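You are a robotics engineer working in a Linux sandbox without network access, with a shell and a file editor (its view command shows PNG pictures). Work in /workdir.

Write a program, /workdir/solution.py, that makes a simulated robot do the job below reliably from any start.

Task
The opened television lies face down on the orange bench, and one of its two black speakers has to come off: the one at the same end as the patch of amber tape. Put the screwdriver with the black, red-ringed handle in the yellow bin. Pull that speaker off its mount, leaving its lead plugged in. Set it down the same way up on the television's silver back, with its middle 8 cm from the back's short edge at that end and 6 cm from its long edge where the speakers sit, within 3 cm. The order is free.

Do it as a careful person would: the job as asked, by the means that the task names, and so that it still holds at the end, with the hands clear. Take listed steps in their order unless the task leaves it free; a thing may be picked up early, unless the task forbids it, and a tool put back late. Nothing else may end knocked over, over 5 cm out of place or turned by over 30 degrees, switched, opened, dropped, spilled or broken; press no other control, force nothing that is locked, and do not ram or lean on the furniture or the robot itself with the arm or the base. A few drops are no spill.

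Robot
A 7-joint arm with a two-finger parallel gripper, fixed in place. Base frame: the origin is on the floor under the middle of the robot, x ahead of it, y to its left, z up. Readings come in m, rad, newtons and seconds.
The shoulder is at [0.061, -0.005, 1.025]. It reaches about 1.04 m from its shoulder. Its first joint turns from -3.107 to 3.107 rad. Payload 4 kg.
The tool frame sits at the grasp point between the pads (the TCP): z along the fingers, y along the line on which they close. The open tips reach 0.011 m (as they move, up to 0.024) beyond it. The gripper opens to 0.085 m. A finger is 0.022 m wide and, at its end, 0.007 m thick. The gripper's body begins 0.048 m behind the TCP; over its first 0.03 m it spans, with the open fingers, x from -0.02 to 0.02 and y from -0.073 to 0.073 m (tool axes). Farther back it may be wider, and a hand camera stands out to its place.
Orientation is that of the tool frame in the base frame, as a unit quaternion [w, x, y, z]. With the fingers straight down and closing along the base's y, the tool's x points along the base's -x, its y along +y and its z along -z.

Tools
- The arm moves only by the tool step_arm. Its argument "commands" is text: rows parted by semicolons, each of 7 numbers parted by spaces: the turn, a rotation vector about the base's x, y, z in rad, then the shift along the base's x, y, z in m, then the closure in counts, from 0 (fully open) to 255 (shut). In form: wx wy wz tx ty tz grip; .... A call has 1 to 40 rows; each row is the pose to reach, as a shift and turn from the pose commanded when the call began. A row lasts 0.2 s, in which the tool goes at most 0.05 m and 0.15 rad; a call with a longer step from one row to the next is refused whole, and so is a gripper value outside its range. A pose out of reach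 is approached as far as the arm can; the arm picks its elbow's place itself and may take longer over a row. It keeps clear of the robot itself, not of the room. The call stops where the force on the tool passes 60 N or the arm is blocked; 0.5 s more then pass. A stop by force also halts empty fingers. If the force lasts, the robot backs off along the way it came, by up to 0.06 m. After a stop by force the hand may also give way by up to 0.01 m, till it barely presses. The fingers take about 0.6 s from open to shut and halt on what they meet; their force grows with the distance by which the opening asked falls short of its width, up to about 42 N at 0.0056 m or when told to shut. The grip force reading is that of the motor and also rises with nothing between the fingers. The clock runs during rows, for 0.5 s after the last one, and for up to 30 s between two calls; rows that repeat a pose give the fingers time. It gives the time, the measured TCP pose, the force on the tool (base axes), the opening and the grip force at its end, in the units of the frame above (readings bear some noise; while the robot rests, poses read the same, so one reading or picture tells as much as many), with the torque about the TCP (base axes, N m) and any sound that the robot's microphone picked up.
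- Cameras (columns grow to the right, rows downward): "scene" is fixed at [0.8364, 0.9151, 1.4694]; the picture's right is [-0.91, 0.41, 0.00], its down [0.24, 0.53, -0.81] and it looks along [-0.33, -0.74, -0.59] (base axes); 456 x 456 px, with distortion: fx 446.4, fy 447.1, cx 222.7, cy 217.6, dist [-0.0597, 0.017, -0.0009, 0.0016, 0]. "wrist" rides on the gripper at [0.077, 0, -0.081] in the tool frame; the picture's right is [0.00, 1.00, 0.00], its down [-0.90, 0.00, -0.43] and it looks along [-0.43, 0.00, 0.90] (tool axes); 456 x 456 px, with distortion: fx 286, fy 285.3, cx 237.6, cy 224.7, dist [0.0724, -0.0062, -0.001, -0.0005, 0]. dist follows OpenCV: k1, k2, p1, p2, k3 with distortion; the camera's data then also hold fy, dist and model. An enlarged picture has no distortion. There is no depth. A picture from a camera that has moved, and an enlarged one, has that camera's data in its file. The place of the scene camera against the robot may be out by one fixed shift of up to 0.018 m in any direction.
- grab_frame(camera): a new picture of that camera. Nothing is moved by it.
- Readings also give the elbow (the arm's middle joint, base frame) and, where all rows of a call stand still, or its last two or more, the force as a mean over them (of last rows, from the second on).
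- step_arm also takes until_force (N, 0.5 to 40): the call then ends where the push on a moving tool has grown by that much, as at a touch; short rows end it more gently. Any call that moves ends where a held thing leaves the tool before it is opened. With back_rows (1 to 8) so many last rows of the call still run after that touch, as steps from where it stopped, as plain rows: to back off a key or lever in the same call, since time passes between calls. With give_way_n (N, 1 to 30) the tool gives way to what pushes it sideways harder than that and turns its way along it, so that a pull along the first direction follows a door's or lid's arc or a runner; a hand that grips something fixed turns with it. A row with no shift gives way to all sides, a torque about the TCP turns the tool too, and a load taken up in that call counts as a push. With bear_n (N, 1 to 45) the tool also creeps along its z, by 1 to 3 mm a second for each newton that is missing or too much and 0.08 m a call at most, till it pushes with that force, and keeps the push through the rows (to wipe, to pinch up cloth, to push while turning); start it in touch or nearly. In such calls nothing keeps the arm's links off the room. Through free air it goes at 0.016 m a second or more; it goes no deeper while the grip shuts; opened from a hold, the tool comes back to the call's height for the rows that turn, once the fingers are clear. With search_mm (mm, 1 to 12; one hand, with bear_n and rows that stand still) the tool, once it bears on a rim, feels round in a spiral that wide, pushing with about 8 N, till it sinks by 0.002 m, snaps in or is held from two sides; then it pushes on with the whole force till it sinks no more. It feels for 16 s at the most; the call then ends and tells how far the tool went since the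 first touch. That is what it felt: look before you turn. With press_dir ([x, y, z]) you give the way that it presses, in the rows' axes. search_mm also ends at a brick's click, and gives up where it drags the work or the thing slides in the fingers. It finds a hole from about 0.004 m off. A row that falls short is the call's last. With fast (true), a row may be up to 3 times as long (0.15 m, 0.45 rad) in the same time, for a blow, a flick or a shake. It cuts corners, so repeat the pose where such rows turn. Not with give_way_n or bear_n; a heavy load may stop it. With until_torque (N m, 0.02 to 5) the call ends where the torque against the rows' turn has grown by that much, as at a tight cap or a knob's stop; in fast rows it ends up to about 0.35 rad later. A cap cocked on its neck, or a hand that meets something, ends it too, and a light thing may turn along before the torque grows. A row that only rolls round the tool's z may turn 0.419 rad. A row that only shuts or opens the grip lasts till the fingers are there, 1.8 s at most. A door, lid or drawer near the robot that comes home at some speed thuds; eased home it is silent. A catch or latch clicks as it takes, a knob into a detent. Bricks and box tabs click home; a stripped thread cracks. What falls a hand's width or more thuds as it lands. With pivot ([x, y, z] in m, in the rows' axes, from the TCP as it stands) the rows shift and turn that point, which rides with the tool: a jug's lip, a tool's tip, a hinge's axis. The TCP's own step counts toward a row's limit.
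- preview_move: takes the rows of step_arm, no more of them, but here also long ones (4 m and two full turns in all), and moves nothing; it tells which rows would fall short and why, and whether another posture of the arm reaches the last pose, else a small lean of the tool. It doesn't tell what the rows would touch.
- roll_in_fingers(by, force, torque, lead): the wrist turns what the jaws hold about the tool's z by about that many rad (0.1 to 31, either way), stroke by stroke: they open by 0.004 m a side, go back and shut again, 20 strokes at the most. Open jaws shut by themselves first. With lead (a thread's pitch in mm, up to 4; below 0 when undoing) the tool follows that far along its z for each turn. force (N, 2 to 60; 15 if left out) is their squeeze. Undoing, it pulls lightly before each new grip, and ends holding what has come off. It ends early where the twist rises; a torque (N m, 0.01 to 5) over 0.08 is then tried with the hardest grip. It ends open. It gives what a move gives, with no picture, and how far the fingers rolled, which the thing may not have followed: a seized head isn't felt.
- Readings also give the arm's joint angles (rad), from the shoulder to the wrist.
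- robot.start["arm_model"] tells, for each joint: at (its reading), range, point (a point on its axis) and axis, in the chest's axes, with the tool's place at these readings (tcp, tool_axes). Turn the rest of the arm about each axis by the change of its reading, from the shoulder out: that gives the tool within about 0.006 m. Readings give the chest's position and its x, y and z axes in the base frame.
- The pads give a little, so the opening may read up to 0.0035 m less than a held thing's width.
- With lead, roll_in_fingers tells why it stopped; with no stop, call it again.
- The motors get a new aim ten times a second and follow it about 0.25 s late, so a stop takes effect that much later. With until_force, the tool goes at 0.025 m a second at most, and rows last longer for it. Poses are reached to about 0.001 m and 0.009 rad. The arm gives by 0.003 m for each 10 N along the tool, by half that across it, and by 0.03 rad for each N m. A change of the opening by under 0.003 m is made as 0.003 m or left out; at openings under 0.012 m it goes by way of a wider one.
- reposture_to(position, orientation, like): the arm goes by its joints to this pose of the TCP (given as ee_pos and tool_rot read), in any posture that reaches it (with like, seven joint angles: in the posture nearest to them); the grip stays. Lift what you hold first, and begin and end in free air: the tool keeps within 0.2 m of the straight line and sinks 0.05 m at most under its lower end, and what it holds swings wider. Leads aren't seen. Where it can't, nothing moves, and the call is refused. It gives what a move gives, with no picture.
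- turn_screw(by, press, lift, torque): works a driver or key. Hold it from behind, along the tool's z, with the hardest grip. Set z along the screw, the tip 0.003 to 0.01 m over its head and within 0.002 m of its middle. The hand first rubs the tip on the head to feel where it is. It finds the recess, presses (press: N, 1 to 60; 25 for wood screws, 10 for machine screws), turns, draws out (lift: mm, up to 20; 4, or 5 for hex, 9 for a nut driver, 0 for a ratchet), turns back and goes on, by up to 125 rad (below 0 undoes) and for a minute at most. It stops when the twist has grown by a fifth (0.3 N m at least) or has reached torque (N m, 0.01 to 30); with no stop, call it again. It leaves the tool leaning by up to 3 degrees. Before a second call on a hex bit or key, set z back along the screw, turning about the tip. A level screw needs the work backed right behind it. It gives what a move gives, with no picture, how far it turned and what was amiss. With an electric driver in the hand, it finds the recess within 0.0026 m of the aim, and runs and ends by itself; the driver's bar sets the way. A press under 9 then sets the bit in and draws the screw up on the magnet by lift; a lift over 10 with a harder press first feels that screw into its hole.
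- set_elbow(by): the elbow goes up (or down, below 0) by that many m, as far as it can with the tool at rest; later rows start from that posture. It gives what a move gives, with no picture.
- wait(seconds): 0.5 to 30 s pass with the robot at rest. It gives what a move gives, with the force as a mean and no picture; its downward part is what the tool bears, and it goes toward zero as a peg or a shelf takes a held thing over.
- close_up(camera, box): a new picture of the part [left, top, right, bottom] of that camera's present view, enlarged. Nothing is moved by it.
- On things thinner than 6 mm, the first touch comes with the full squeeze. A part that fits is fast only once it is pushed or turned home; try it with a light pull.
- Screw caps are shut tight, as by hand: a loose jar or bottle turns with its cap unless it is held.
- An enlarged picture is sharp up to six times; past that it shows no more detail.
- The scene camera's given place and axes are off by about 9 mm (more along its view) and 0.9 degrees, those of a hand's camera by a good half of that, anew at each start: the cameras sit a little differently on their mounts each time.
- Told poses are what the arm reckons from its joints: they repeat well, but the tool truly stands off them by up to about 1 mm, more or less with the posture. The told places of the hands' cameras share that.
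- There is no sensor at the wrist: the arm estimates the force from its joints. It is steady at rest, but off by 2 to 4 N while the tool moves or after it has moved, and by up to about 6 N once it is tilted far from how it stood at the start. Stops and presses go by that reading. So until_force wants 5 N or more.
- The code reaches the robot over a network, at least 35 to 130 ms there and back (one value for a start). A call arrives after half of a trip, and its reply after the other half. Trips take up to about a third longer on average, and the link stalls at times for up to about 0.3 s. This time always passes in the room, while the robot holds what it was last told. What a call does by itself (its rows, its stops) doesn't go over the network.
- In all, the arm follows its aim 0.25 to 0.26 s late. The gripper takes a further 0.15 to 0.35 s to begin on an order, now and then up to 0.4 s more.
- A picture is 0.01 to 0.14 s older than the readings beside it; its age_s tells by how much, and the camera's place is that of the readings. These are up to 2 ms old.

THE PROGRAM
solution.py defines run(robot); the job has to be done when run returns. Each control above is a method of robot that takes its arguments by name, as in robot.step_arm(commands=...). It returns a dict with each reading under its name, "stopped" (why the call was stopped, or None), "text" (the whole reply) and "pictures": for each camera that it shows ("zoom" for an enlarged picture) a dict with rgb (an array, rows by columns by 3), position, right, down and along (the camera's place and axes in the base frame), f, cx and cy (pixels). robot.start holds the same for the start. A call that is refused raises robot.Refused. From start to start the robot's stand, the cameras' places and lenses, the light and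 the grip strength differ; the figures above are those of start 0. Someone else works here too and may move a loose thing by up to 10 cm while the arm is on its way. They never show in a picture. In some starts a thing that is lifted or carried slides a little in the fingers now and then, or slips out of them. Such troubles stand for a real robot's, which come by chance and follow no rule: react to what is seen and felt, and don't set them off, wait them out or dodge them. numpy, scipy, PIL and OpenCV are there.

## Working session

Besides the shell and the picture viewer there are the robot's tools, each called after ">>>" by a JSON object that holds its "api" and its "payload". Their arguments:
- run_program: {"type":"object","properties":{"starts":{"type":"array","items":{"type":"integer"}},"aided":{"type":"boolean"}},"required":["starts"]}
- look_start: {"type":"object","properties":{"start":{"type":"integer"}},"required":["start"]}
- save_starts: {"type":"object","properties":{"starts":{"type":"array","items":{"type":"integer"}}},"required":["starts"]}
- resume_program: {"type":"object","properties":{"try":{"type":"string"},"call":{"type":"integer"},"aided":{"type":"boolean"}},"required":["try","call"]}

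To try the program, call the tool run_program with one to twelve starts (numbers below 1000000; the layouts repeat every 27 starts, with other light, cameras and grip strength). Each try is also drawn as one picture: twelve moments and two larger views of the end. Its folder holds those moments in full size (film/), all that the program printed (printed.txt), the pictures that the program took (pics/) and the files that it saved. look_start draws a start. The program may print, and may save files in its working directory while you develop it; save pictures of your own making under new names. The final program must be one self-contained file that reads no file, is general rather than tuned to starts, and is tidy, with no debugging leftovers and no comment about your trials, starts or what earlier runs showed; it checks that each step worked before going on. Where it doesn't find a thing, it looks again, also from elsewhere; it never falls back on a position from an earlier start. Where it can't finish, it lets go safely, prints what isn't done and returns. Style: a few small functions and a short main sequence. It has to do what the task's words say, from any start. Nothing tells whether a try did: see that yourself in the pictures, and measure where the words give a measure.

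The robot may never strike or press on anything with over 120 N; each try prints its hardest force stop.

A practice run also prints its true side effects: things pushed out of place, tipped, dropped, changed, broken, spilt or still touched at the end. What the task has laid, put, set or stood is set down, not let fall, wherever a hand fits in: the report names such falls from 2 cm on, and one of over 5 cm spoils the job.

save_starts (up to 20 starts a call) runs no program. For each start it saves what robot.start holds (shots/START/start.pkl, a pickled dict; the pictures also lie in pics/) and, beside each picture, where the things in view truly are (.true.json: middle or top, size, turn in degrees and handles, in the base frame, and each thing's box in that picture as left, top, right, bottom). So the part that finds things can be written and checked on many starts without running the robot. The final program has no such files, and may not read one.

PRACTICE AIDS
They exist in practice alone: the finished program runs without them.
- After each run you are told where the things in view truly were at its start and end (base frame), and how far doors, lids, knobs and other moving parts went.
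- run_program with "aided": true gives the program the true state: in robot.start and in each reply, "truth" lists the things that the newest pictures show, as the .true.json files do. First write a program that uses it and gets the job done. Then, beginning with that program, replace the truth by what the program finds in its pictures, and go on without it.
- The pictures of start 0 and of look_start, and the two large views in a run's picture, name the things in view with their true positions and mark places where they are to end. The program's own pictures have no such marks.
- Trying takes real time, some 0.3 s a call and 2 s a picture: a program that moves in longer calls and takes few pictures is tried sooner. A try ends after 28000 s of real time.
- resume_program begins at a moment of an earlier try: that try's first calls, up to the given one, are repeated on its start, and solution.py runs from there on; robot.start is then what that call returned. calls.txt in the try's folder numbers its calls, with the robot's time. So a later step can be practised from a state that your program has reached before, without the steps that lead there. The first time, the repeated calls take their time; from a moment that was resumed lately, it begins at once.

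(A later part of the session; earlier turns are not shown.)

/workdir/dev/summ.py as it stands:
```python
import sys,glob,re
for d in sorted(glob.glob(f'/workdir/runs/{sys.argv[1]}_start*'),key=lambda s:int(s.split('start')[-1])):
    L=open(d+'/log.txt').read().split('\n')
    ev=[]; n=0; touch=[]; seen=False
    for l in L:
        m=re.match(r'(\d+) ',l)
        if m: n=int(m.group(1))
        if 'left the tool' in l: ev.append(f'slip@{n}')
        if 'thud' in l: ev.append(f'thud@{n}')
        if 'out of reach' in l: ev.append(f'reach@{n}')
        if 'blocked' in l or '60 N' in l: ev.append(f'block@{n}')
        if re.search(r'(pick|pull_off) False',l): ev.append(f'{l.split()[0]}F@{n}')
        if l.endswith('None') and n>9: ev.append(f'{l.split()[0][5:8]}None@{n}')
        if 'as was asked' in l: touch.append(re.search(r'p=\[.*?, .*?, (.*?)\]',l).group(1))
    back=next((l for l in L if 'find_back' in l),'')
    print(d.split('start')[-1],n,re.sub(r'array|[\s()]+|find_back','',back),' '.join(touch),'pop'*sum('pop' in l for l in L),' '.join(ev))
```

>>> {"api": "run_program", "payload": {"starts": [45,43,41,46]}}

```text
start 45: the program ran to its end; ended at 165 s after 103 calls; force stops 0; side effects: none; picture: runs/014_start45/film.png
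truly, at the start (base frame, m): black cross-head screwdriver middle [0.487, 0.136, 0.807], turned -150.0 degrees; salvage bin middle [0.52, -0.23, 0.817], turned 0.0 degrees; opened television middle [0.54, 0.353, 0.801], turned -85.0 degrees; right speaker middle [0.401, 0.207, 0.813], turned -85.0 degrees; right speaker lead middle [0.427, 0.332, 0.803]; tape on the bracket middle [0.4, 0.342, 0.801], its own corners [[0.388, 0.381, 0.801], [0.395, 0.301, 0.801], [0.413, 0.303, 0.801], [0.406, 0.383, 0.801]], 100% lying open; key and sensor board middle [0.369, 0.336, 0.795], turned -85.0 degrees; main board middle [0.511, 0.303, 0.812], turned 170.0 degrees; speaker lead plug middle [0.447, 0.385, 0.808], turned 170.0 degrees; left speaker lead middle [0.414, 0.412, 0.806]; key lead middle [0.438, 0.396, 0.802]; key lead plug middle [0.484, 0.388, 0.808], turned 169.0 degrees; left speaker middle [0.377, 0.454, 0.813], turned -85.0 degrees; backlight lead plug middle [0.505, 0.39, 0.808], turned 170.0 degrees; tape over the leads middle [0.495, 0.42, 0.8], its own corners [[0.46, 0.404, 0.799], [0.534, 0.42, 0.799], [0.531, 0.436, 0.799], [0.456, 0.42, 0.799]], 100% lying open; television bezel middle [0.533, 0.352, 0.789], turned -85.0 degrees
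truly, at the end (base frame, m): black cross-head screwdriver middle [0.518, -0.241, 0.79], turned -92.0 degrees; salvage bin middle [0.519, -0.241, 0.817], turned -2.0 degrees; opened television middle [0.54, 0.353, 0.801], turned -85.0 degrees; right speaker middle [0.449, 0.133, 0.812], turned -85.0 degrees; board screw middle [0.445, 0.253, 0.804], turned -85.0 degrees; right speaker lead middle [0.441, 0.267, 0.802]; main board middle [0.51, 0.303, 0.812], turned 170.0 degrees; board screw middle [0.565, 0.252, 0.805], turned -85.0 degrees; amber tape middle [0.643, 0.179, 0.8], its own corners [[0.628, 0.205, 0.8], [0.629, 0.152, 0.8], [0.659, 0.153, 0.8], [0.658, 0.206, 0.8]], 100% lying open; television bezel middle [0.533, 0.352, 0.789], turned -85.0 degrees; ribbon strand middle [0.612, 0.317, 0.803]; tape on the ribbon middle [0.62, 0.314, 0.801], its own corners [[0.64, 0.347, 0.799], [0.588, 0.293, 0.799], [0.599, 0.281, 0.799], [0.651, 0.336, 0.8]], 100% lying open; ribbon strand middle [0.613, 0.321, 0.802]; ribbon strand middle [0.614, 0.325, 0.803]; ribbon strand middle [0.615, 0.329, 0.802]; ribbon strand middle [0.616, 0.333, 0.802]
The screwdriver lies in the bin.
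Not done: moving the speaker; it does not go down on the back.

start 43: the program ran to its end; ended at 204 s after 113 calls; force stops 0; side effects: screwdriver was dropped, not set down; black cross-head screwdriver was let fall 12 cm into its place; picture: runs/014_start43/film.png
truly, at the start (base frame, m): black cross-head screwdriver middle [0.487, 0.186, 0.807], turned -150.0 degrees; salvage bin middle [0.52, -0.18, 0.817], turned 0.0 degrees; opened television middle [0.54, 0.403, 0.801], turned -85.0 degrees; right speaker middle [0.401, 0.257, 0.813], turned -85.0 degrees; tin lid middle [0.582, -0.047, 0.784], turned -90.0 degrees
truly, at the end (base frame, m): black cross-head screwdriver middle [0.542, -0.191, 0.79], turned -112.0 degrees; salvage bin middle [0.52, -0.18, 0.817], turned 0.0 degrees; opened television middle [0.54, 0.403, 0.801], turned -85.0 degrees; right speaker middle [0.423, 0.252, 0.817], turned -87.0 degrees; spare screw middle [0.595, -0.047, 0.786], turned 25.0 degrees; spare screw middle [0.586, -0.058, 0.786], turned 45.0 degrees; spare screw middle [0.581, -0.048, 0.786], turned -25.0 degrees; spare screw middle [0.589, -0.038, 0.786], turned -15.0 degrees; spare screw middle [0.572, -0.055, 0.786], turned -6.0 degrees; tin lid middle [0.582, -0.047, 0.784], turned -90.0 degrees; spare screw middle [0.574, -0.037, 0.786], turned 5.0 degrees; bare display panel middle [0.864, -0.206, 0.787], turned -83.0 degrees; pink foam sheet middle [0.926, -0.212, 0.79], its own corners [[0.659, 0.02, 0.781], [0.739, -0.513, 0.781], [1.111, -0.446, 0.898], [1.109, 0.089, 0.826]], 92% lying open
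truly, parts that move: source board cover turns from 0 (shut) to 130 (open) degrees: -0 at the start, -0 to -0 on the way, -0 at the end
The screwdriver lies in the bin.
Not done: moving the speaker; the speaker was not found.

start 41: the program ran to its end; ended at 228 s after 132 calls; force stops 0; side effects: none; picture: runs/014_start41/film.png
truly, at the start (base frame, m): black cross-head screwdriver middle [0.537, 0.136, 0.807], turned -150.0 degrees; salvage bin middle [0.57, -0.23, 0.817], turned 0.0 degrees; opened television middle [0.59, 0.353, 0.801], turned -85.0 degrees; right speaker middle [0.451, 0.207, 0.813], turned -85.0 degrees; tin lid middle [0.632, -0.097, 0.784], turned -90.0 degrees
truly, at the end (base frame, m): black cross-head screwdriver middle [0.57, -0.23, 0.79], turned -90.0 degrees; salvage bin middle [0.57, -0.23, 0.817], turned 0.0 degrees; opened television middle [0.589, 0.353, 0.801], turned -85.0 degrees; right speaker middle [0.469, 0.2, 0.813], turned -87.0 degrees; spare screw middle [0.636, -0.108, 0.786], turned 45.0 degrees; spare screw middle [0.645, -0.097, 0.786], turned 25.0 degrees; spare screw middle [0.631, -0.098, 0.786], turned -25.0 degrees; spare screw middle [0.622, -0.105, 0.786], turned -6.0 degrees; spare screw middle [0.639, -0.088, 0.786], turned -15.0 degrees; spare screw middle [0.624, -0.087, 0.786], turned 5.0 degrees; tin lid middle [0.632, -0.097, 0.784], turned -90.0 degrees; bare display panel middle [0.914, -0.256, 0.787], turned -83.0 degrees; pink foam sheet middle [0.976, -0.262, 0.79], its own corners [[0.709, -0.03, 0.781], [0.789, -0.563, 0.781], [1.161, -0.496, 0.898], [1.159, 0.039, 0.826]], 92% lying open; amber tape middle [0.692, 0.178, 0.8], its own corners [[0.677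, 0.205, 0.799], [0.678, 0.151, 0.8], [0.708, 0.152, 0.8], [0.707, 0.205, 0.8]], 100% lying open
truly, parts that move: source board cover turns from 0 (shut) to 130 (open) degrees: -0 at the start, -0 to -0 on the way, -0 at the end
The screwdriver lies in the bin.
Not done: moving the speaker; the speaker was not found.

start 46: the program ran to its end; ended at 223 s after 128 calls; force stops 0; side effects: none; picture: runs/014_start46/film.png
truly, at the start (base frame, m): black cross-head screwdriver middle [0.537, 0.136, 0.807], turned -150.0 degrees; salvage bin middle [0.57, -0.23, 0.817], turned 0.0 degrees; opened television middle [0.59, 0.353, 0.801], turned -85.0 degrees; right speaker middle [0.451, 0.207, 0.813], turned -85.0 degrees; key and sensor board middle [0.419, 0.336, 0.795], turned -85.0 degrees; right speaker lead middle [0.477, 0.332, 0.803]; tape on the bracket middle [0.45, 0.342, 0.801], its own corners [[0.438, 0.381, 0.801], [0.445, 0.301, 0.801], [0.463, 0.303, 0.801], [0.456, 0.383, 0.801]], 100% lying open; main board middle [0.561, 0.303, 0.812], turned 170.0 degrees
truly, at the end (base frame, m): black cross-head screwdriver middle [0.57, -0.233, 0.79], turned -90.0 degrees; salvage bin middle [0.57, -0.23, 0.817], turned 0.0 degrees; opened television middle [0.591, 0.353, 0.801], turned -85.0 degrees; right speaker middle [0.469, 0.202, 0.816], turned -83.0 degrees; spare screw middle [0.636, -0.108, 0.786], turned 45.0 degrees; spare screw middle [0.645, -0.097, 0.786], turned 25.0 degrees; spare screw middle [0.631, -0.098, 0.786], turned -25.0 degrees; spare screw middle [0.622, -0.105, 0.786], turned -6.0 degrees; spare screw middle [0.639, -0.088, 0.786], turned -15.0 degrees; spare screw middle [0.624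, -0.087, 0.786], turned 5.0 degrees; tin lid middle [0.632, -0.097, 0.784], turned -90.0 degrees; bare display panel middle [0.914, -0.256, 0.787], turned -83.0 degrees; pink foam sheet middle [0.976, -0.262, 0.79], its own corners [[0.709, -0.03, 0.781], [0.789, -0.563, 0.781], [1.161, -0.496, 0.898], [1.159, 0.039, 0.826]], 92% lying open
truly, parts that move: source board cover turns from 0 (shut) to 130 (open) degrees: -0 at the start, -0 to -0 on the way, -0 at the end
The screwdriver lies in the bin.
Not done: moving the speaker; the speaker was not found.
```

```bash
cd /workdir && python3 dev/summ.py 014 | cut -c1-230; grep -E "DROP|shift" runs/014*/log.txt
```

```text
41 130 [0.5901,0.3505,0.796],-84.5 0.8217 0.8028 0.8075 0.8223 pop scrNone@46 speNone@61 speNone@63 speNone@65 speNone@67 speNone@69 speNone@71 speNone@73 speNone@75 speNone@77 speNone@79 speNone@81 reach@84 speNone@85 speNone@87 
43 111 [0.5357,0.4021,0.802],-84.6 0.8224 0.8235 pop scrNone@29 speNone@42 speNone@44 speNone@46 speNone@48 speNone@50 speNone@52 speNone@54 speNone@56 speNone@58 speNone@60 speNone@62 speNone@64 speNone@68 speNone@70 speNone@74 r
45 101 [0.5367,0.3505,0.804],-84.6 0.8223 0.8324 0.8327 0.8318 0.8032 0.8078 0.8231 0.8431 0.8428 0.8427 pop pickF@35 pickF@47 pickF@59 scrNone@82
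46 126 [0.5907,0.3502,0.802],-84.6 0.8226 0.8045 0.8087 0.8229 pop scrNone@44 speNone@57 speNone@59 speNone@61 speNone@63 speNone@65 speNone@67 speNone@69 speNone@71 speNone@73 speNone@75 speNone@77 reach@80 speNone@81 speNone@83 
runs/014_start41/log.txt:DROP sd 4 11
runs/014_start41/log.txt:DROP sp 1 29
runs/014_start43/log.txt:DROP sd 8 11
runs/014_start43/log.txt:DROP sp 1 28
runs/014_start45/log.txt:DROP sd 5 11
runs/014_start45/log.txt:DROP sp 1 28
runs/014_start46/log.txt:DROP sd 0 11
runs/014_start46/log.txt:DROP sp 2 29
```

```bash
cd /workdir; cat dev/main.py
```

```text
"""Lay the screwdriver in the yellow bin and move one speaker onto the television's back."""
import itertools
from collections import namedtuple

import cv2
import numpy as np
from scipy.optimize import least_squares
from scipy.spatial.transform import Rotation

UP = np.array([0.0, 0.0, 1.0])
TRIES = 6

# The things, in m.
BACK_SIZE, TV_THICKNESS = np.array([0.545, 0.336]), 0.018
BIN_SIZE, BIN_HEIGHT = np.array([0.176, 0.124]), 0.075
RINGS = (0.0, 0.0303, 0.053)                    # along the screwdriver from its butt: red,
BLACK = (0.01, 0.02, 0.041, 0.064, 0.074)       # black,
WAIST, MIDDLE = 0.048, 0.063                    # where it is gripped, and its middle
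RING_WIDTHS, HANDLE_RADIUS = (0.019, 0.016, 0.0115), 0.009
SPEAKER_HEIGHT, POST_CLEARANCE = 0.025, 0.036
MOUNT = np.array([0.139, 0.017])                # from the back's short edge and its long edge
GOAL = np.array([0.08, 0.06])

# The hand.
TIPS = 0.024                                    # nearly shut tips, beyond the TCP
KNUCKLES = 0.052                                # half its width at the height of the bin's rim
CLEAR_ROWS = 265                                # the fingers stay below this row of its picture
NARROW, WIDE, SHUT = 160, 130, 255              # closures

# Places and headings from which the hand looks over the bench.
SURVEY = [((0.47, -0.15, 1.2), 180), ((0.47, 0.1, 1.2), 180), ((0.47, 0.35, 1.2), 180),
          ((0.47, 0.3, 1.15), 270)]

# A point of a thing and the level unit vector along it.
Thing = namedtuple('Thing', 'place axis')


class Stuck(Exception):
    """A step that cannot be finished."""


def heading(angle):
    return np.array([np.cos(angle), np.sin(angle), 0.0])


def left_of(axis):
    return np.cross(UP, axis)


def apart(a, b):
    """The level distance between two points."""
    return np.linalg.norm((a - b)[:2])


def at_level(place, level):
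    return np.array([place[0], place[1], level])


# ---------------------------------------------------------------- seeing

class View:
    """A picture of the hand's camera, freed of distortion."""

    def __init__(self, picture, fix):
        self.told = picture
        self.lens = np.array([[picture['f'], 0, picture['cx']],
                              [0, picture['fy'], picture['cy']], [0, 0, 1]])
        dist = np.array(picture['dist'])
        self.rgb = cv2.undistort(picture['rgb'], self.lens, dist)
        self.clear = cv2.undistort(np.ones(self.rgb.shape[:2]), self.lens, dist) > 0.99
        self.clear[CLEAR_ROWS:] = False
        self.smooth = cv2.GaussianBlur(self.rgb.astype(np.float32) / 255, (0, 0), 0.7)
        self.hue, self.sat, self.val = cv2.split(cv2.cvtColor(self.smooth, cv2.COLOR_RGB2HSV))
        self.correct(fix)

    def correct(self, fix):
        """Allow for the camera's error: a turn and a shift on its mount, a share of its focus."""
        axes = np.array([self.told['right'], self.told['down'], self.told['along']])
        self.place = self.told['position'] + fix[3:6] @ axes
        self.project = (self.lens @ np.diag([1, 1, 1 - fix[6]])
                        @ Rotation.from_rotvec(fix[:3]).as_matrix() @ axes)

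    def pixels(self, points):
        seen = (points - self.place) @ self.project.T
        return seen[:, :2] / seen[:, 2:]

    def scale(self, points):
        """Pixels to the metre at these points."""
        return self.lens[0, 0] / ((points - self.place) @ self.project[2])

    def rays(self, pixels):
        rays = np.c_[pixels, np.ones(len(pixels))] @ np.linalg.inv(self.project).T
        return rays / np.linalg.norm(rays, axis=1, keepdims=True)

    def on_level(self, pixels, level):
        rays = self.rays(pixels)
        return self.place + rays * (level - self.place[2]) / rays[:, 2:]

    def from_above(self, image, middle, axis, size, cell):
        """Lay an image of this view on a level map whose columns count along axis."""
        steps = cell * np.array([axis, left_of(axis)])
        corner = middle - (np.array(size) - 1) / 2 @ steps
        warp = self.project @ np.c_[steps.T, corner - self.place]
        return cv2.warpPerspective(image.astype(np.float32), warp, size,
                                   flags=cv2.INTER_LINEAR | cv2.WARP_INVERSE_MAP)

    def silver(self):
        return (self.sat < 0.22) & (self.val > 0.42)

    def yellow(self):
        return (self.hue > 31) & (self.hue < 60) & (self.sat > 0.48) & (self.val > 0.12)


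def calibrate(views):
    """The camera's error that makes rays from several views to the same spots meet best."""
    sift = cv2.SIFT_create(contrastThreshold=0.015, enable_precise_upscale=True)
    spots = [(view, *sift.detectAndCompute(view.rgb, np.uint8(view.clear))) for view in views]
    pairs = []
    for (a, at_a, looks_a), (b, at_b, looks_b) in itertools.combinations(spots, 2):
        near = cv2.BFMatcher().knnMatch(looks_a, looks_b, k=2) if min(len(at_a), len(at_b)) > 1 else []
        same = [m for m, n in near if m.distance < 0.75 * n.distance]
        if same:
            pairs.append((a, [at_a[m.queryIdx].pt for m in same],
                          b, [at_b[m.trainIdx].pt for m in same]))
    usual = np.array([0.005] * 3 + [0.003] * 3 + [0.005])

    def misfit(shares, tolerance):
        for view in views:
            view.correct(shares * usual)
        misses = [shares]
        for a, in_a, b, in_b in pairs:
            ray_a, ray_b, base = a.rays(in_a), b.rays(in_b), b.place - a.place
            normal_a, normal_b = np.cross(base, ray_a), np.cross(base, ray_b)
            angle = (normal_a * ray_b).sum(1) / np.linalg.norm(np.c_[normal_a, normal_b], axis=1)
            misses.append(np.tanh(angle / tolerance))
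        return np.concatenate(misses)

    shares = np.zeros(7)
    for tolerance in (0.02, 0.006, 0.003):
        shares = least_squares(misfit, shares, args=(tolerance,)).x
    return shares * usual


def outlines(mask, thinnest=1):
    """The outlines of a mask's patches, the largest first; thinner parts are left out."""
    mask = cv2.morphologyEx(np.uint8(mask), cv2.MORPH_OPEN, np.ones((thinnest, thinnest)))
    found, _ = cv2.findContours(mask, cv2.RETR_EXTERNAL, cv2.CHAIN_APPROX_NONE)
    return [line[:, 0] for line in sorted(found, key=cv2.contourArea, reverse=True)]


def rectangle(points):
    """The smallest rectangle round level points, with its length and width."""
    middle, size, degrees = cv2.minAreaRect(np.float32(points[:, :2]))
    axis = heading(np.radians(degrees + 90 * (size[1] > size[0])))
    return Thing(at_level(middle, points[0, 2]), axis), np.sort(size)[::-1]


def find_back(views):
    """The television's silver back; its axis points to the end with the amber tape."""
    middle, size, cell = np.array([0.6, 0.1, 0.0]), (400, 640), 0.0025

    def votes(masks, level):
        seen, said = (sum(view.from_above(image & view.clear, at_level(middle, level), heading(0),
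                                          size, cell) for view, image in zip(views, images))
                      for images in ([True] * len(views), masks))
        return said / np.maximum(seen, 0.5), np.maximum(seen - 1, 0)

    def discord(level):
        share, weight = votes(silver, level)
        return 1 - (weight * share ** 2).sum() / ((weight * share).sum() + 1)

    silver = [view.silver() for view in views]
    level = min(np.arange(0.6, 1.0, 0.02), key=discord)
    level = min(level + np.arange(-0.016, 0.017, 0.002), key=discord)
    amber = votes([view.yellow() for view in views], level)[0] > 0.4
    for outline in outlines((votes(silver, level)[0] > 0.5) | amber, 3)[:3]:
        cells = np.c_[outline - (np.array(size) - 1) / 2, np.zeros(len(outline))]
        back, extent = rectangle(at_level(middle, level) + cell * cells)
        tape = outlines(amber & cv2.fillPoly(np.zeros(amber.shape, np.uint8), [outline], 1))
        if np.abs(extent - BACK_SIZE).max() < 0.025 and tape and cv2.contourArea(tape[0]) > 50:
            to_tape = tape[0].mean(0) - cv2.minAreaRect(outline)[0]
            return Thing(back.place, back.axis * np.sign(to_tape @ back.axis[:2]))
    return None


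def find_bin(view, rim):
    """The middle of the bin's rim. One end is low, so it is measured from the nearer end."""
    for outline in outlines(view.yellow(), 7)[:1]:
        box, (length, width) = rectangle(view.on_level(outline, rim))
        whole = outline.min() > 8 and outline[:, 0].max() < view.rgb.shape[1] - 9
        if whole and abs(width - BIN_SIZE[1]) < 0.015 and abs(length - BIN_SIZE[0]) < 0.04:
            near = box.axis * np.sign((view.place - box.place) @ box.axis)
            return Thing(box.place + near * (length - BIN_SIZE[0]) / 2, box.axis)
    return None


def find_screwdriver(view):
    """Three red rings in a row on a black handle: its waist, and the axis to the tip."""
    red, green, blue = cv2.split(view.smooth)
    redness = (red + blue - 2 * green - np.abs(green - blue)) / (red + 0.24)
    patches = outlines((redness > 0.2) & ((view.hue < 9) | (view.hue > 335)))[:30]
    spots = np.array([patch.mean(0) for patch in patches])
    widths = np.array([2 * cv2.minEnclosingCircle(patch)[1] + 1 for patch in patches])
    black = (view.val < 0.6) & (view.sat * view.val < 0.15)
    best, least = None, 0.05
    for butt, third in itertools.permutations(spots, 2):
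        ends = view.on_level([butt, third], view.place[2] - 1) - view.place
        span = apart(*ends)
        if not 0.08 * span < RINGS[2] < 0.6 * span:
            continue
        start, axis = view.place + ends[0] * RINGS[2] / span, (ends[1] - ends[0]) / span
        rings = start + np.outer(RINGS, axis)
        misses = np.linalg.norm(view.pixels(rings)[:, None] - spots, axis=2)
        error = misses.min(1).max() / np.linalg.norm(butt - third)
        sizes = widths[misses.argmin(1)] / (RING_WIDTHS * view.scale(rings))
        columns, rows = np.int32(view.pixels(start + np.outer(BLACK, axis)).round()).T
        if (error < least and sizes[:2].min() > 0.65 and sizes.max() < 1.35
                and black.take(rows * black.shape[1] + columns, mode='clip').sum() >= 4):
            best, least = Thing(start + WAIST * axis, axis), error
    return best


def speaker_pattern():
    """Weights for an upright speaker from above, by mm: black frame, pale tag and ground."""
    x, y = np.abs(np.arange(-52, 53)), np.arange(-15, 16)[:, None]
    grommets = np.hypot(x - 37.5, y - 1.7) < 7.3
    frame = (x <= 47) & (y < -6) | (x <= 43) & (y < -3) | (x <= 31) & (y <= 6) | grommets
    parts = [(-3, frame & (y > -10) & (x > 3)), (-1, frame & (y > 3) & (x > 12)),
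             (3, ~frame & (y > -8)), (1, (x <= 1) & (y > 3) & (y < 8))]
    return np.float32(sum(weight * part / part.sum() for weight, part in parts) / 8)


def find_speaker(view, top):
    """The middle of the top of an upright speaker that stands under the camera."""
    pattern, grey = speaker_pattern(), view.sat < 0.4
    split, _ = cv2.threshold(np.uint8(255 * view.val[grey & view.clear]), 0, 1, cv2.THRESH_OTSU)
    paleness = np.clip((255 * view.val / (split + 1) - 0.7) / 0.12, -1, 1) * grey

    def match(angle, middle, size):
        axis = heading(angle)
        scores = cv2.matchTemplate(view.from_above(paleness, middle, axis, size, 0.001), pattern,
                                   cv2.TM_CCORR)
        _, score, _, cell = cv2.minMaxLoc(scores)
        x, y = 0.001 * (cell - (np.array(scores.shape[::-1]) - 1) / 2)
        return score, angle, middle + x * axis + y * left_of(axis)

    _, angle, place = max(match(angle, at_level(view.place, top), (305, 231))
                          for angle in np.radians(np.arange(0, 360, 3)))
    score, angle, place = max(match(angle + turn, place, (115, 43))
                              for turn in np.radians(np.arange(-3, 3.1, 0.5)))
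    return Thing(place, heading(angle)) if score > 0.73 else None


# ---------------------------------------------------------------- moving

def facing(yaw, lean=0):
    """The fingers down, with the hand's heading and its lean away from the robot in degrees."""
    return Rotation.from_euler('yzy', [180, yaw, -lean], degrees=True)


def along(axis):
    """The fingers down and closing across an axis, with the wrist well within its range."""
    return facing(135 + (np.degrees(np.arctan2(axis[1], axis[0])) - 135) % 180)


def forward(turn):
    """The hand's heading: the level way from its camera to its fingers."""
    return turn.apply([-1, 0, 0])


class Arm:
    def __init__(self, robot):
        self.robot, self.state = robot, robot.start
        self.closure, self.turn = 0, facing(180)
        self.views = []             # all since the last survey began
        self.fix = np.zeros(7)      # the camera's error
        self.free = 1.0             # from this level up, the hand passes over everything

    @property
    def place(self):
        return np.array(self.state['ee_pos'])

    def holds(self):
        return self.closure == SHUT and self.state['finger_gap'] > 0.008

    def look(self):
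        self.views.append(View(self.robot.grab_frame(camera='wrist')['pictures']['wrist'], self.fix))
        return self.views[-1]

    def unwind(self, place):
        """Take up a posture that leaves the wrist free to turn either way."""
        bearing = np.arctan2(place[1], place[0])
        self.state = self.robot.reposture_to(
            position=list(place), orientation=np.roll(self.turn.as_quat(), 1).tolist(),
            like=[bearing, 0.3, 0, 1.4, 0, 1.4, -bearing])

    def rows(self, steps, **guard):
        text = ';'.join(' '.join(f'{v:.5f}' for v in step) + f' {self.closure}' for step in steps)
        self.state = self.robot.step_arm(commands=text, **guard)

    def grip(self, closure):
        self.closure = closure
        self.rows(np.zeros((2, 6)))

    def move(self, place, step=0.04, **guard):
        """Go straight to a place, turning as self.turn says; False if the move was stopped."""
        spin = (self.turn * Rotation.from_quat(np.roll(self.state['tool_rot'], -1)).inv()).as_rotvec()
        shift = place - self.place
        count = min(39, 1 + int(max(np.linalg.norm(shift) / step, np.linalg.norm(spin) / 0.13)))
        self.rows(np.outer(np.r_[1:count + 1, count] / count, np.r_[spin, shift]), **guard)
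        return not self.state['stopped']

    def feel(self, place):
        """Creep to a place; True if a light touch ended the move."""
        return not self.move(place, step=0.003, until_force=7)

    def rise(self):
        if self.place[2] < self.free - 0.005:
            self.move(at_level(self.place, self.free), step=0.02)

    def travel(self, place, turn):
        """Go to a pose over the things; False if what the hand holds is lost on the way."""
        held = self.holds()
        self.rise()
        if self.holds() == held:
            self.turn = turn
            if not self.move(at_level(place, max(place[2], self.free))) and self.holds() == held:
                raise Stuck('the arm was blocked')
        return self.holds() == held

    def land(self, level):
        """Lower what the hand holds to a touch; True if it came to rest near that level."""
        touched = self.feel(at_level(self.place, level + TIPS - 0.025))
        return touched and self.holds() and self.place[2] < level + TIPS + 0.017

    def release(self, closure):
        self.grip(closure)
        self.rise()

    def let_go(self):
        """Set down what the hand holds, and draw back."""
        if self.holds():
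            self.feel(self.place - 0.3 * UP)
        self.release(WIDE)


# ---------------------------------------------------------------- the job

def survey(arm):
    """Look over the bench, learn the camera's error and find the television's back."""
    arm.views.clear()
    arm.look()
    arm.unwind(SURVEY[0][0])
    for shift in np.array([(0, 0, 0), (0.08, 0.1, 0.04), (0, -0.3, 0.04)]):
        for place, yaw in SURVEY:
            arm.travel(place + shift, facing(yaw, lean=20))
            arm.look()
        arm.fix = calibrate(arm.views)
        for view in arm.views:
            view.correct(arm.fix)
        back = find_back(arm.views)
        if back:
            arm.free = rim_level(back) + TIPS + 0.03
            return back
    raise Stuck('the television was not found')


def rim_level(back):
    return back.place[2] - TV_THICKNESS + BIN_HEIGHT


def seek(arm, name, find, guess, height, ahead=0.0):
    """Hover over a thing until it is seen where it is expected, looking wider where it is not.

    Gives None if what the hand holds is lost meanwhile.
    """
    grid = 0.12 * np.array(list(itertools.product(range(-2, 4), range(-3, 4), [1])))
    wider = [offset for offset in sorted(grid, key=np.linalg.norm)
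             if 0.3 < apart(guess.place, -offset) < 0.85]
    offset = np.zeros(3)
    for _ in range(len(grid)):
        turn = along(guess.axis)
        if not arm.travel(guess.place + offset + height * UP + ahead * forward(turn), turn):
            return None
        seen = find(arm.look())
        if seen and apart(seen.place, guess.place) < 0.012 and abs(seen.axis @ guess.axis) > 0.98:
            return seen
        if seen:
            guess, offset = seen, np.zeros(3)
        elif wider:
            offset = wider.pop(0)
        else:
            break
    raise Stuck(f'the {name} was not found')


def pick(arm, thing, ground, closure, widths):
    """Feel down on both sides of a thing and shut on it; True if the grip is as it should be."""
    arm.grip(closure)
    arm.travel(thing.place, along(thing.axis))
    arm.move(at_level(thing.place, ground + TIPS + 0.04), step=0.02)
    if arm.feel(at_level(thing.place, ground + TIPS - 0.025)):
        arm.move(arm.place + 0.002 * UP)
        arm.grip(SHUT)
        if widths[0] < arm.state['finger_gap'] < widths[1]:
            return True
    arm.release(closure)
    return False


def middle_of(driver):
    return driver.place + (MIDDLE - WAIST) * driver.axis


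def beyond_walls(box, points):
    """How far points lie outside the bin, along it and across it; below 0 is within."""
    return np.abs((points - box.place) @ np.c_[box.axis, left_of(box.axis)]) - BIN_SIZE / 2


def hand_at(driver):
    """Points across the hand's width where it would grip the screwdriver."""
    return driver.place + np.outer(np.linspace(-KNUCKLES, KNUCKLES, 9), left_of(driver.axis))


def shift_bin(arm, box, driver, distance):
    """Pinch the wall that the screwdriver lies against, and slide the bin away from it."""
    nearest = beyond_walls(box, driver.place).argmax()
    outward = (box.axis, left_of(box.axis))[nearest]
    outward = outward * np.sign((driver.place - box.place) @ outward)
    wall = box.place + outward * BIN_SIZE[nearest] / 2
    arm.grip(NARROW)
    arm.travel(wall, along(left_of(outward)))
    if not arm.feel(wall - 0.005 * UP):
        arm.grip(SHUT)
        arm.feel(arm.place - distance * outward)
    arm.release(NARROW)


def lay_in_bin(arm, seek_bin, box):
    """Carry the screwdriver into the bin; True once it rests on the floor, False if it is lost."""
    for _ in range(TRIES):
        box = seek_bin(box)
        if not box:
            return False
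        held = find_screwdriver(arm.views[-1])
        overhang = (middle_of(held) - arm.place) @ forward(arm.turn) if held else 0
        turn = along(box.axis)
        if arm.travel(box.place - overhang * forward(turn), turn) and arm.land(box.place[2] - BIN_HEIGHT):
            return True
        if not arm.holds():
            return False
    raise Stuck('the screwdriver does not go down into the bin')


def stow_screwdriver(arm, back):
    rim = rim_level(back)

    def seek_bin(guess):
        return seek(arm, 'bin', lambda view: find_bin(view, rim), guess, 0.085)

    box = next(filter(None, (find_bin(view, rim) for view in arm.views[1:])), None) or seek_bin(back)
    driver, laid = next(filter(None, map(find_screwdriver, arm.views[1:])), back), False
    for _ in range(TRIES):
        if apart(driver.place, box.place) < 0.25:
            box = seek_bin(box)
        driver = seek(arm, 'screwdriver', find_screwdriver, driver, 0.1)
        inside = beyond_walls(box, middle_of(driver)).max() < 0 and driver.place[2] < rim - 0.02
        room = beyond_walls(box, hand_at(driver)).max(1)
        if inside and (laid or room.max() > 0.008):
            print('The screwdriver lies in the bin.')
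            return
        if not inside and room.min() < -0.015:
            shift_bin(arm, box, driver, min(0.035, -room.min()))
        elif pick(arm, driver, driver.place[2] - HANDLE_RADIUS, NARROW, (0.010, 0.021)):
            laid = lay_in_bin(arm, seek_bin, box)
            driver = Thing(at_level(arm.place, driver.place[2]), forward(arm.turn))
            arm.release(NARROW)
    raise Stuck('it could not be carried there')


def on_back(back, side, distances):
    """The point at these distances from the taped short edge and from the long edge at side."""
    to_end, to_side = BACK_SIZE / 2 - distances
    return back.place + to_end * back.axis + side * to_side * left_of(back.axis)


def pull_off(arm):
    """Draw the gripped speaker straight up; True if it hangs free over its posts."""
    seat, load = arm.place, arm.state['force'][2]
    for lift in (0.016, POST_CLEARANCE):
        arm.move(seat + lift * UP, step=0.002, until_force=40)
        if not arm.holds():
            return False
        if abs(arm.state['force'][2] - load) > 8:
            arm.move(seat, step=0.004)
            return False
    return True


def set_down(arm, back, side, ground):
    """Stand the held speaker clear of the board's frame; False if it is lost on the way."""
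    level = arm.place[2]
    for clearance in (0.007, 0.012, 0.017):
        stopped = arm.feel(at_level(on_back(back, side, GOAL - (clearance, 0)), level))
        if not stopped and arm.land(ground):
            return True
        if not arm.holds():
            return False
        level += 0.008
        arm.move(at_level(arm.place, level), step=0.01)
    raise Stuck('it does not go down on the back')


def seek_speaker(arm, back, place, axis):
    """The speaker at the taped end, looked for round a place."""
    top = back.place[2] + SPEAKER_HEIGHT

    def find(view):
        seen = find_speaker(view, top)
        return seen if seen and (seen.place - back.place) @ back.axis > 0 else None

    return seek(arm, 'speaker', find, Thing(at_level(place, top), axis), 0.14, ahead=0.055)


def move_speaker(arm, back):
    mounts = [on_back(back, side, MOUNT) for side in (-1, 1)]
    speaker = seek_speaker(arm, back, min(mounts, key=np.linalg.norm), back.axis)
    driver = find_screwdriver(arm.views[-1])
    if min(apart(speaker.place, mount) for mount in mounts) > 0.015:
        back = survey(arm)                                      # the television has been moved
    side = np.sign((speaker.place - back.place) @ left_of(back.axis))
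    goal = on_back(back, side, GOAL)
    if driver and apart(driver.place, goal) < 0.08:
        raise Stuck('the screwdriver lies in its way')
    for _ in range(TRIES):
        stood = False
        if pick(arm, speaker, back.place[2], WIDE, (0.018, 0.027)):
            ground = arm.place[2] - TIPS
            stood = pull_off(arm) and set_down(arm, back, side, ground)
            arm.release(WIDE)
        speaker = seek_speaker(arm, back, arm.place, speaker.axis)
        if stood and apart(speaker.place, goal) < 0.022:
            print(f'The speaker stands {1000 * apart(speaker.place, goal):.0f} mm from its place.')
            return
    raise Stuck('it could not be carried to its place')


def attempt(arm, job, step, *things):
    """Do one part of the job; where it cannot be finished, let go and say so."""
    try:
        return step(arm, *things)
    except (Stuck, arm.robot.Refused) as reason:
        arm.let_go()
        print(f'Not done: {job}; {reason}.')
        return None


def run(robot):
    arm = Arm(robot)
    back = attempt(arm, 'the whole job', survey)
    if back:
        attempt(arm, 'putting the screwdriver in the bin', stow_screwdriver, back)
        attempt(arm, 'moving the speaker', move_speaker, back)
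```

```bash
cd /workdir; cat dev/tail.py; echo ------; cat dev/drop.py; echo -----; cat dev/summ.py; ls runs | tail -20
```

```text
# ---- development log
_run = run
def log(*a):
    with open('log.txt', 'a') as f: print(*a, file=f)
def _wrap(name):
    f = globals()[name]
    def g(*a, **k):
        r = f(*a, **k)
        log('  ', name, (np.round(r.place, 4), round(float(np.degrees(np.arctan2(r.axis[1], r.axis[0]))), 1)) if isinstance(r, Thing) else r)
        return r
    globals()[name] = g
for _n in ('find_back', 'find_bin', 'find_screwdriver', 'find_speaker', 'pick', 'pull_off', 'shift_bin', 'lay_in_bin', 'set_down'): _wrap(_n)
class _Spy:
    def __init__(s, r): s.r = r; s.n = 0
    def __getattr__(s, k):
        v = getattr(s.r, k)
        if k not in ('step_arm', 'reposture_to', 'grab_frame'): return v
        def g(**kw):
            r = v(**kw); s.n += 1
            if k == 'grab_frame': log(s.n, 'look')
            else:
                extra = [l for l in r['text'].split('\n') if not l.startswith(('time', 'ee_pos', 'tool_rot', 'force:', 'ft_torque', 'finger_', 'joint angles', 'elbow', 'chest', 'joints allow'))]
                log(s.n, f"t={r['time']} p={r['ee_pos']} F={r['force']} gap={r['finger_gap']} q7={r['joint angles'][6]}", 'UF' * ('until_force' in kw), extra or '')
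            return r
        return g
def run(robot):
    _run(_Spy(robot))
------


# ---- development: let go once of each thing, at a random row of its carry
class _Drop:
    def __init__(s, r):
        s.r = r; s.gap = 1; s.left = set(_WHICH)
        s.rng = np.random.default_rng(int(r.start['pictures']['wrist']['rgb'].sum()))
    def __getattr__(s, k): return getattr(s.r, k)
    def step_arm(s, commands, **kw):
        rows = [r.split() for r in commands.split(';')]
        last = np.array(rows[-1], float)
        kind = 'sd' if 0.01 < s.gap < 0.018 else 'sp' if 0.018 < s.gap < 0.027 else None
        if last[6] == 255 and kind in s.left and np.hypot(*last[3:5]) > 0.05:
            s.left.discard(kind)
            k = int(s.rng.integers(0, len(rows) - 2))
            if kind == 'sp': k = k % 3
            log('DROP', kind, k, len(rows))
            rows = rows[:k] + [r[:6] + [{'sd': '190', 'sp': '172'}[kind]] for r in (rows[k:k + 3] if kind == 'sd' else [rows[k]] * 3)]
            s.r.step_arm(commands=';'.join(' '.join(r) for r in rows), **kw)
            r = dict(s.r.step_arm(commands='0 0 0 0 0 0 255')); r['stopped'] = 'left the tool'
        else:
            r = s.r.step_arm(commands=commands, **kw)
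        s.gap = r['finger_gap']
        return r
_WHICH = ('sd', 'sp')
def run(robot):
    _run(_Spy(_Drop(robot)))
-----
import sys,glob,re
for d in sorted(glob.glob(f'/workdir/runs/{sys.argv[1]}_start*'),key=lambda s:int(s.split('start')[-1])):
    L=open(d+'/log.txt').read().split('\n')
    ev=[]; n=0; touch=[]; seen=False
    for l in L:
        m=re.match(r'(\d+) ',l)
        if m: n=int(m.group(1))
        if 'left the tool' in l: ev.append(f'slip@{n}')
        if 'thud' in l: ev.append(f'thud@{n}')
        if 'out of reach' in l: ev.append(f'reach@{n}')
        if 'blocked' in l or '60 N' in l: ev.append(f'block@{n}')
        if re.search(r'(pick|pull_off) False',l): ev.append(f'{l.split()[0]}F@{n}')
        if l.endswith('None') and n>9: ev.append(f'{l.split()[0][5:8]}None@{n}')
        if 'as was asked' in l: touch.append(re.search(r'p=\[.*?, .*?, (.*?)\]',l).group(1))
    back=next((l for l in L if 'find_back' in l),'')
    print(d.split('start')[-1],n,re.sub(r'array|[\s()]+|find_back','',back),' '.join(touch),'pop'*sum('pop' in l for l in L),' '.join(ev))
012_start43
012_start44
012_start45
012_start46
012_start47
012_start48
012_start49
012_start50
012_start51
012_start52
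013_start41
013_start42
013_start43
013_start44
013_start45
013_start48
014_start41
014_start43
014_start45
014_start46
```

```bash
cd /workdir; cat dev/mont.py; ls runs/014_start41 runs/014_start41/pics | head -60; grep -n -A25 'DROP sp' runs/014_start41/log.txt | cut -c1-220; grep -n -A25 'DROP sp' runs/014_start45/log.txt | cut -c1-220
```

```text
import sys,cv2,numpy as np
def mont(files,out,cols=4,scale=1.0):
    ims=[]
    for f in files:
        im=cv2.imread(f) if isinstance(f,str) else f
        if scale!=1: im=cv2.resize(im,None,fx=scale,fy=scale,interpolation=cv2.INTER_CUBIC if scale>1 else cv2.INTER_AREA)
        ims.append(im)
    h=max(i.shape[0] for i in ims);w=max(i.shape[1] for i in ims)
    rows=(len(ims)+cols-1)//cols
    M=np.zeros((rows*h,cols*w,3),np.uint8)
    for k,im in enumerate(ims):
        M[k//cols*h:k//cols*h+im.shape[0],k%cols*w:k%cols*w+im.shape[1]]=im
    cv2.imwrite(out,M)
if __name__=='__main__':
    mont(sys.argv[4:],sys.argv[1],int(sys.argv[2]),float(sys.argv[3]))
runs/014_start41:
calls.txt
film
film.png
log.txt
pics
printed.txt
solution.py

runs/014_start41/pics:
000_scene.json
000_scene.png
000_wrist.json
000_wrist.png
001_wrist.json
001_wrist.png
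005_wrist.json
005_wrist.png
007_wrist.json
007_wrist.png
010_wrist.json
010_wrist.png
012_wrist.json
012_wrist.png
015_wrist.json
015_wrist.png
029_wrist.json
029_wrist.png
032_wrist.json
032_wrist.png
034_wrist.json
034_wrist.png
045_wrist.json
045_wrist.png
053_wrist.json
053_wrist.png
056_wrist.json
056_wrist.png
058_wrist.json
058_wrist.png
076_wrist.json
076_wrist.png
078_wrist.json
078_wrist.png
080_wrist.json
080_wrist.png
083_wrist.json
083_wrist.png
085_wrist.json
085_wrist.png
087_wrist.json
087_wrist.png
090_wrist.json
090_wrist.png
092_wrist.json
092_wrist.png
094_wrist.json
094_wrist.png
097_wrist.json
097_wrist.png
75:DROP sp 1 29
76-55 t=97.0 p=[0.4547, 0.2021, 0.8613] F=[2.2, 0.6, 2.0] gap=0.0032 q7=0.682 UF ['mean force: [1.34, -0.03, 1.11]']
77-   set_down False
78-56 t=98.4 p=[0.4541, 0.2022, 0.8604] F=[1.6, 0.4, -0.1] gap=0.042 q7=0.689  ['mean force: [1.93, 0.44, 0.37]']
79-57 t=99.8 p=[0.4537, 0.2015, 0.9073] F=[1.6, -1.3, -2.1] gap=0.042 q7=0.747  
80-58 t=100.9 p=[0.4585, 0.1472, 0.9602] F=[-1.6, 0.1, -0.2] gap=0.042 q7=0.92  
81-59 look
82-   find_speaker (array([0.4673, 0.1991, 0.821 ]), -88.0)
83-60 t=102.5 p=[0.4691, 0.1436, 0.961] F=[-0.2, -0.7, -1.5] gap=0.042 q7=0.899  
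84-61 look
85-   find_speaker None
86-62 t=104.8 p=[0.4689, 0.1442, 1.0815] F=[2.1, -1.4, -1.3] gap=0.042 q7=0.974  
87-63 look
88-   find_speaker None
89-64 t=106.8 p=[0.349, 0.1446, 1.0806] F=[1.9, -0.4, 1.2] gap=0.042 q7=1.066  
90-65 look
91-   find_speaker None
92-66 t=109.2 p=[0.4696, 0.0239, 1.0809] F=[-0.6, 0.2, -0.2] gap=0.042 q7=1.304  
93-67 look
94-   find_speaker None
95-68 t=112.0 p=[0.4685, 0.264, 1.0814] F=[0.4, -1.2, -0.4] gap=0.042 q7=0.745  
96-69 look
97-   find_speaker None
98-70 t=114.6 p=[0.59, 0.1435, 1.0809] F=[1.0, 0.1, -1.5] gap=0.042 q7=1.077  
99-71 look
100-   find_speaker None
120:DROP sp 1 28
121-91 t=141.4 p=[0.4045, 0.2002, 0.8606] F=[-0.5, -0.6, 1.1] gap=0.0224 q7=0.618 UF ['mean force: [-0.65, -0.56, 1.05]']
122-92 t=142.3 p=[0.4043, 0.2002, 0.869] F=[0.3, -0.7, -0.8] gap=0.0224 q7=0.632  
123-93 t=148.3 p=[0.4488, 0.1366, 0.8689] F=[0.1, -0.4, -0.3] gap=0.0224 q7=0.813 UF 
124-94 t=151.2 p=[0.4493, 0.137, 0.8431] F=[0.7, -1.1, 0.5] gap=0.0224 q7=0.785 UF ["stopped in row 12: the force on the tool changed by as much as was asked; the commanded pose now lies on the row's line, as far along a
125-95 t=152.8 p=[0.4484, 0.1368, 0.8768] F=[-0.7, 0.3, -0.7] gap=0.0224 q7=0.827  
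126-96 t=153.9 p=[0.4495, 0.1316, 0.8762] F=[0.3, 0.7, -1.3] gap=0.0224 q7=0.848 UF 
127-97 t=157.3 p=[0.4496, 0.1314, 0.8428] F=[0.3, -0.5, 2.5] gap=0.0224 q7=0.803 UF ["stopped in row 14: the force on the tool changed by as much as was asked; the commanded pose now lies on the row's line, as far along 
128-98 t=159.0 p=[0.4498, 0.1318, 0.8843] F=[-0.2, -0.3, -2.2] gap=0.0224 q7=0.86  
129-99 t=161.7 p=[0.4495, 0.1315, 0.8427] F=[0.4, -0.7, 3.1] gap=0.0224 q7=0.806 UF ["stopped in row 7: the force on the tool changed by as much as was asked; the commanded pose now lies on the row's line, as far along a
130-100 t=163.0 p=[0.4491, 0.1315, 0.842] F=[0.7, -0.7, 0.2] gap=0.0415 q7=0.796  ['mean force: [0.65, -0.71, 0.91]']
131-101 t=164.5 p=[0.45, 0.1315, 0.9157] F=[0.0, 0.7, -0.1] gap=0.0411 q7=0.909  
```

```bash
cd /workdir; ls runs/014_start4{3,5,6}/pics | tr '\n' ' ' | sed 's/[0-9]*_[a-z]*.json//g' | cut -c1-2000; ls runs/014_start45/film; python3 dev/mont.py /tmp/m.png 2 1.6 runs/014_start41/pics/053_wrist.png runs/014_start41/pics/056_wrist.png runs/014_start41/pics/058_wrist.png $(ls runs/014_start45/film/* | tail -1)
```

```text
runs/014_start43/pics:  000_scene.png  000_wrist.png  001_wrist.png  005_wrist.png  007_wrist.png  010_wrist.png  012_wrist.png  015_wrist.png  029_wrist.png  031_wrist.png  034_wrist.png  036_wrist.png  054_wrist.png  057_wrist.png  059_wrist.png  061_wrist.png  064_wrist.png  066_wrist.png  069_wrist.png  071_wrist.png  074_wrist.png  076_wrist.png  079_wrist.png  081_wrist.png  084_wrist.png  086_wrist.png  089_wrist.png  091_wrist.png  094_wrist.png  096_wrist.png  099_wrist.png  101_wrist.png  104_wrist.png  106_wrist.png  109_wrist.png  111_wrist.png  114_wrist.png  116_wrist.png  118_wrist.png  121_wrist.png  123_wrist.png  126_wrist.png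  128_wrist.png  130_wrist.png  133_wrist.png  135_wrist.png  137_wrist.png  runs/014_start45/pics:  000_scene.png  000_wrist.png  001_wrist.png  005_wrist.png  007_wrist.png  010_wrist.png  012_wrist.png  015_wrist.png  029_wrist.png  032_wrist.png  034_wrist.png  046_wrist.png  049_wrist.png  061_wrist.png  063_wrist.png  076_wrist.png  078_wrist.png  089_wrist.png  096_wrist.png  098_wrist.png  101_wrist.png  runs/014_start46/pics:  000_scene.png  000_wrist.png  001_wrist.png  005_wrist.png  007_wrist.png  010_wrist.png  012_wrist.png  015_wrist.png  029_wrist.png  032_wrist.png  043_wrist.png  051_wrist.png  054_wrist.png  056_wrist.png  074_wrist.png  077_wrist.png  079_wrist.png  081_wrist.png  084_wrist.png  086_wrist.png  088_wrist.png  091_wrist.png  093_wrist.png  096_wrist.png  098_wrist.png  101_wrist.png  103_wrist.png  106_wrist.png  108_wrist.png  111_wrist.png  113_wrist.png  116_wrist.png  118_wrist.png  120_wrist.png  123_wrist.png  125_wrist.png  127_wrist.png  130_wrist.png  132_wrist.png  134_wrist.png  137_wrist.png  139_wrist.png  142_wrist.png  144_wrist.png  146_wrist.png  148_wrist.png  151_wrist.png  153_wrist.png  155_wrist.png 
00_0s.png
01_13s.png
02_32s.png
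03_43s.png
04_55s.png
05_66s.png
06_83s.png
07_95s.png
08_114s.png
09_131s.png
10_148s.png
11_165s.png
```

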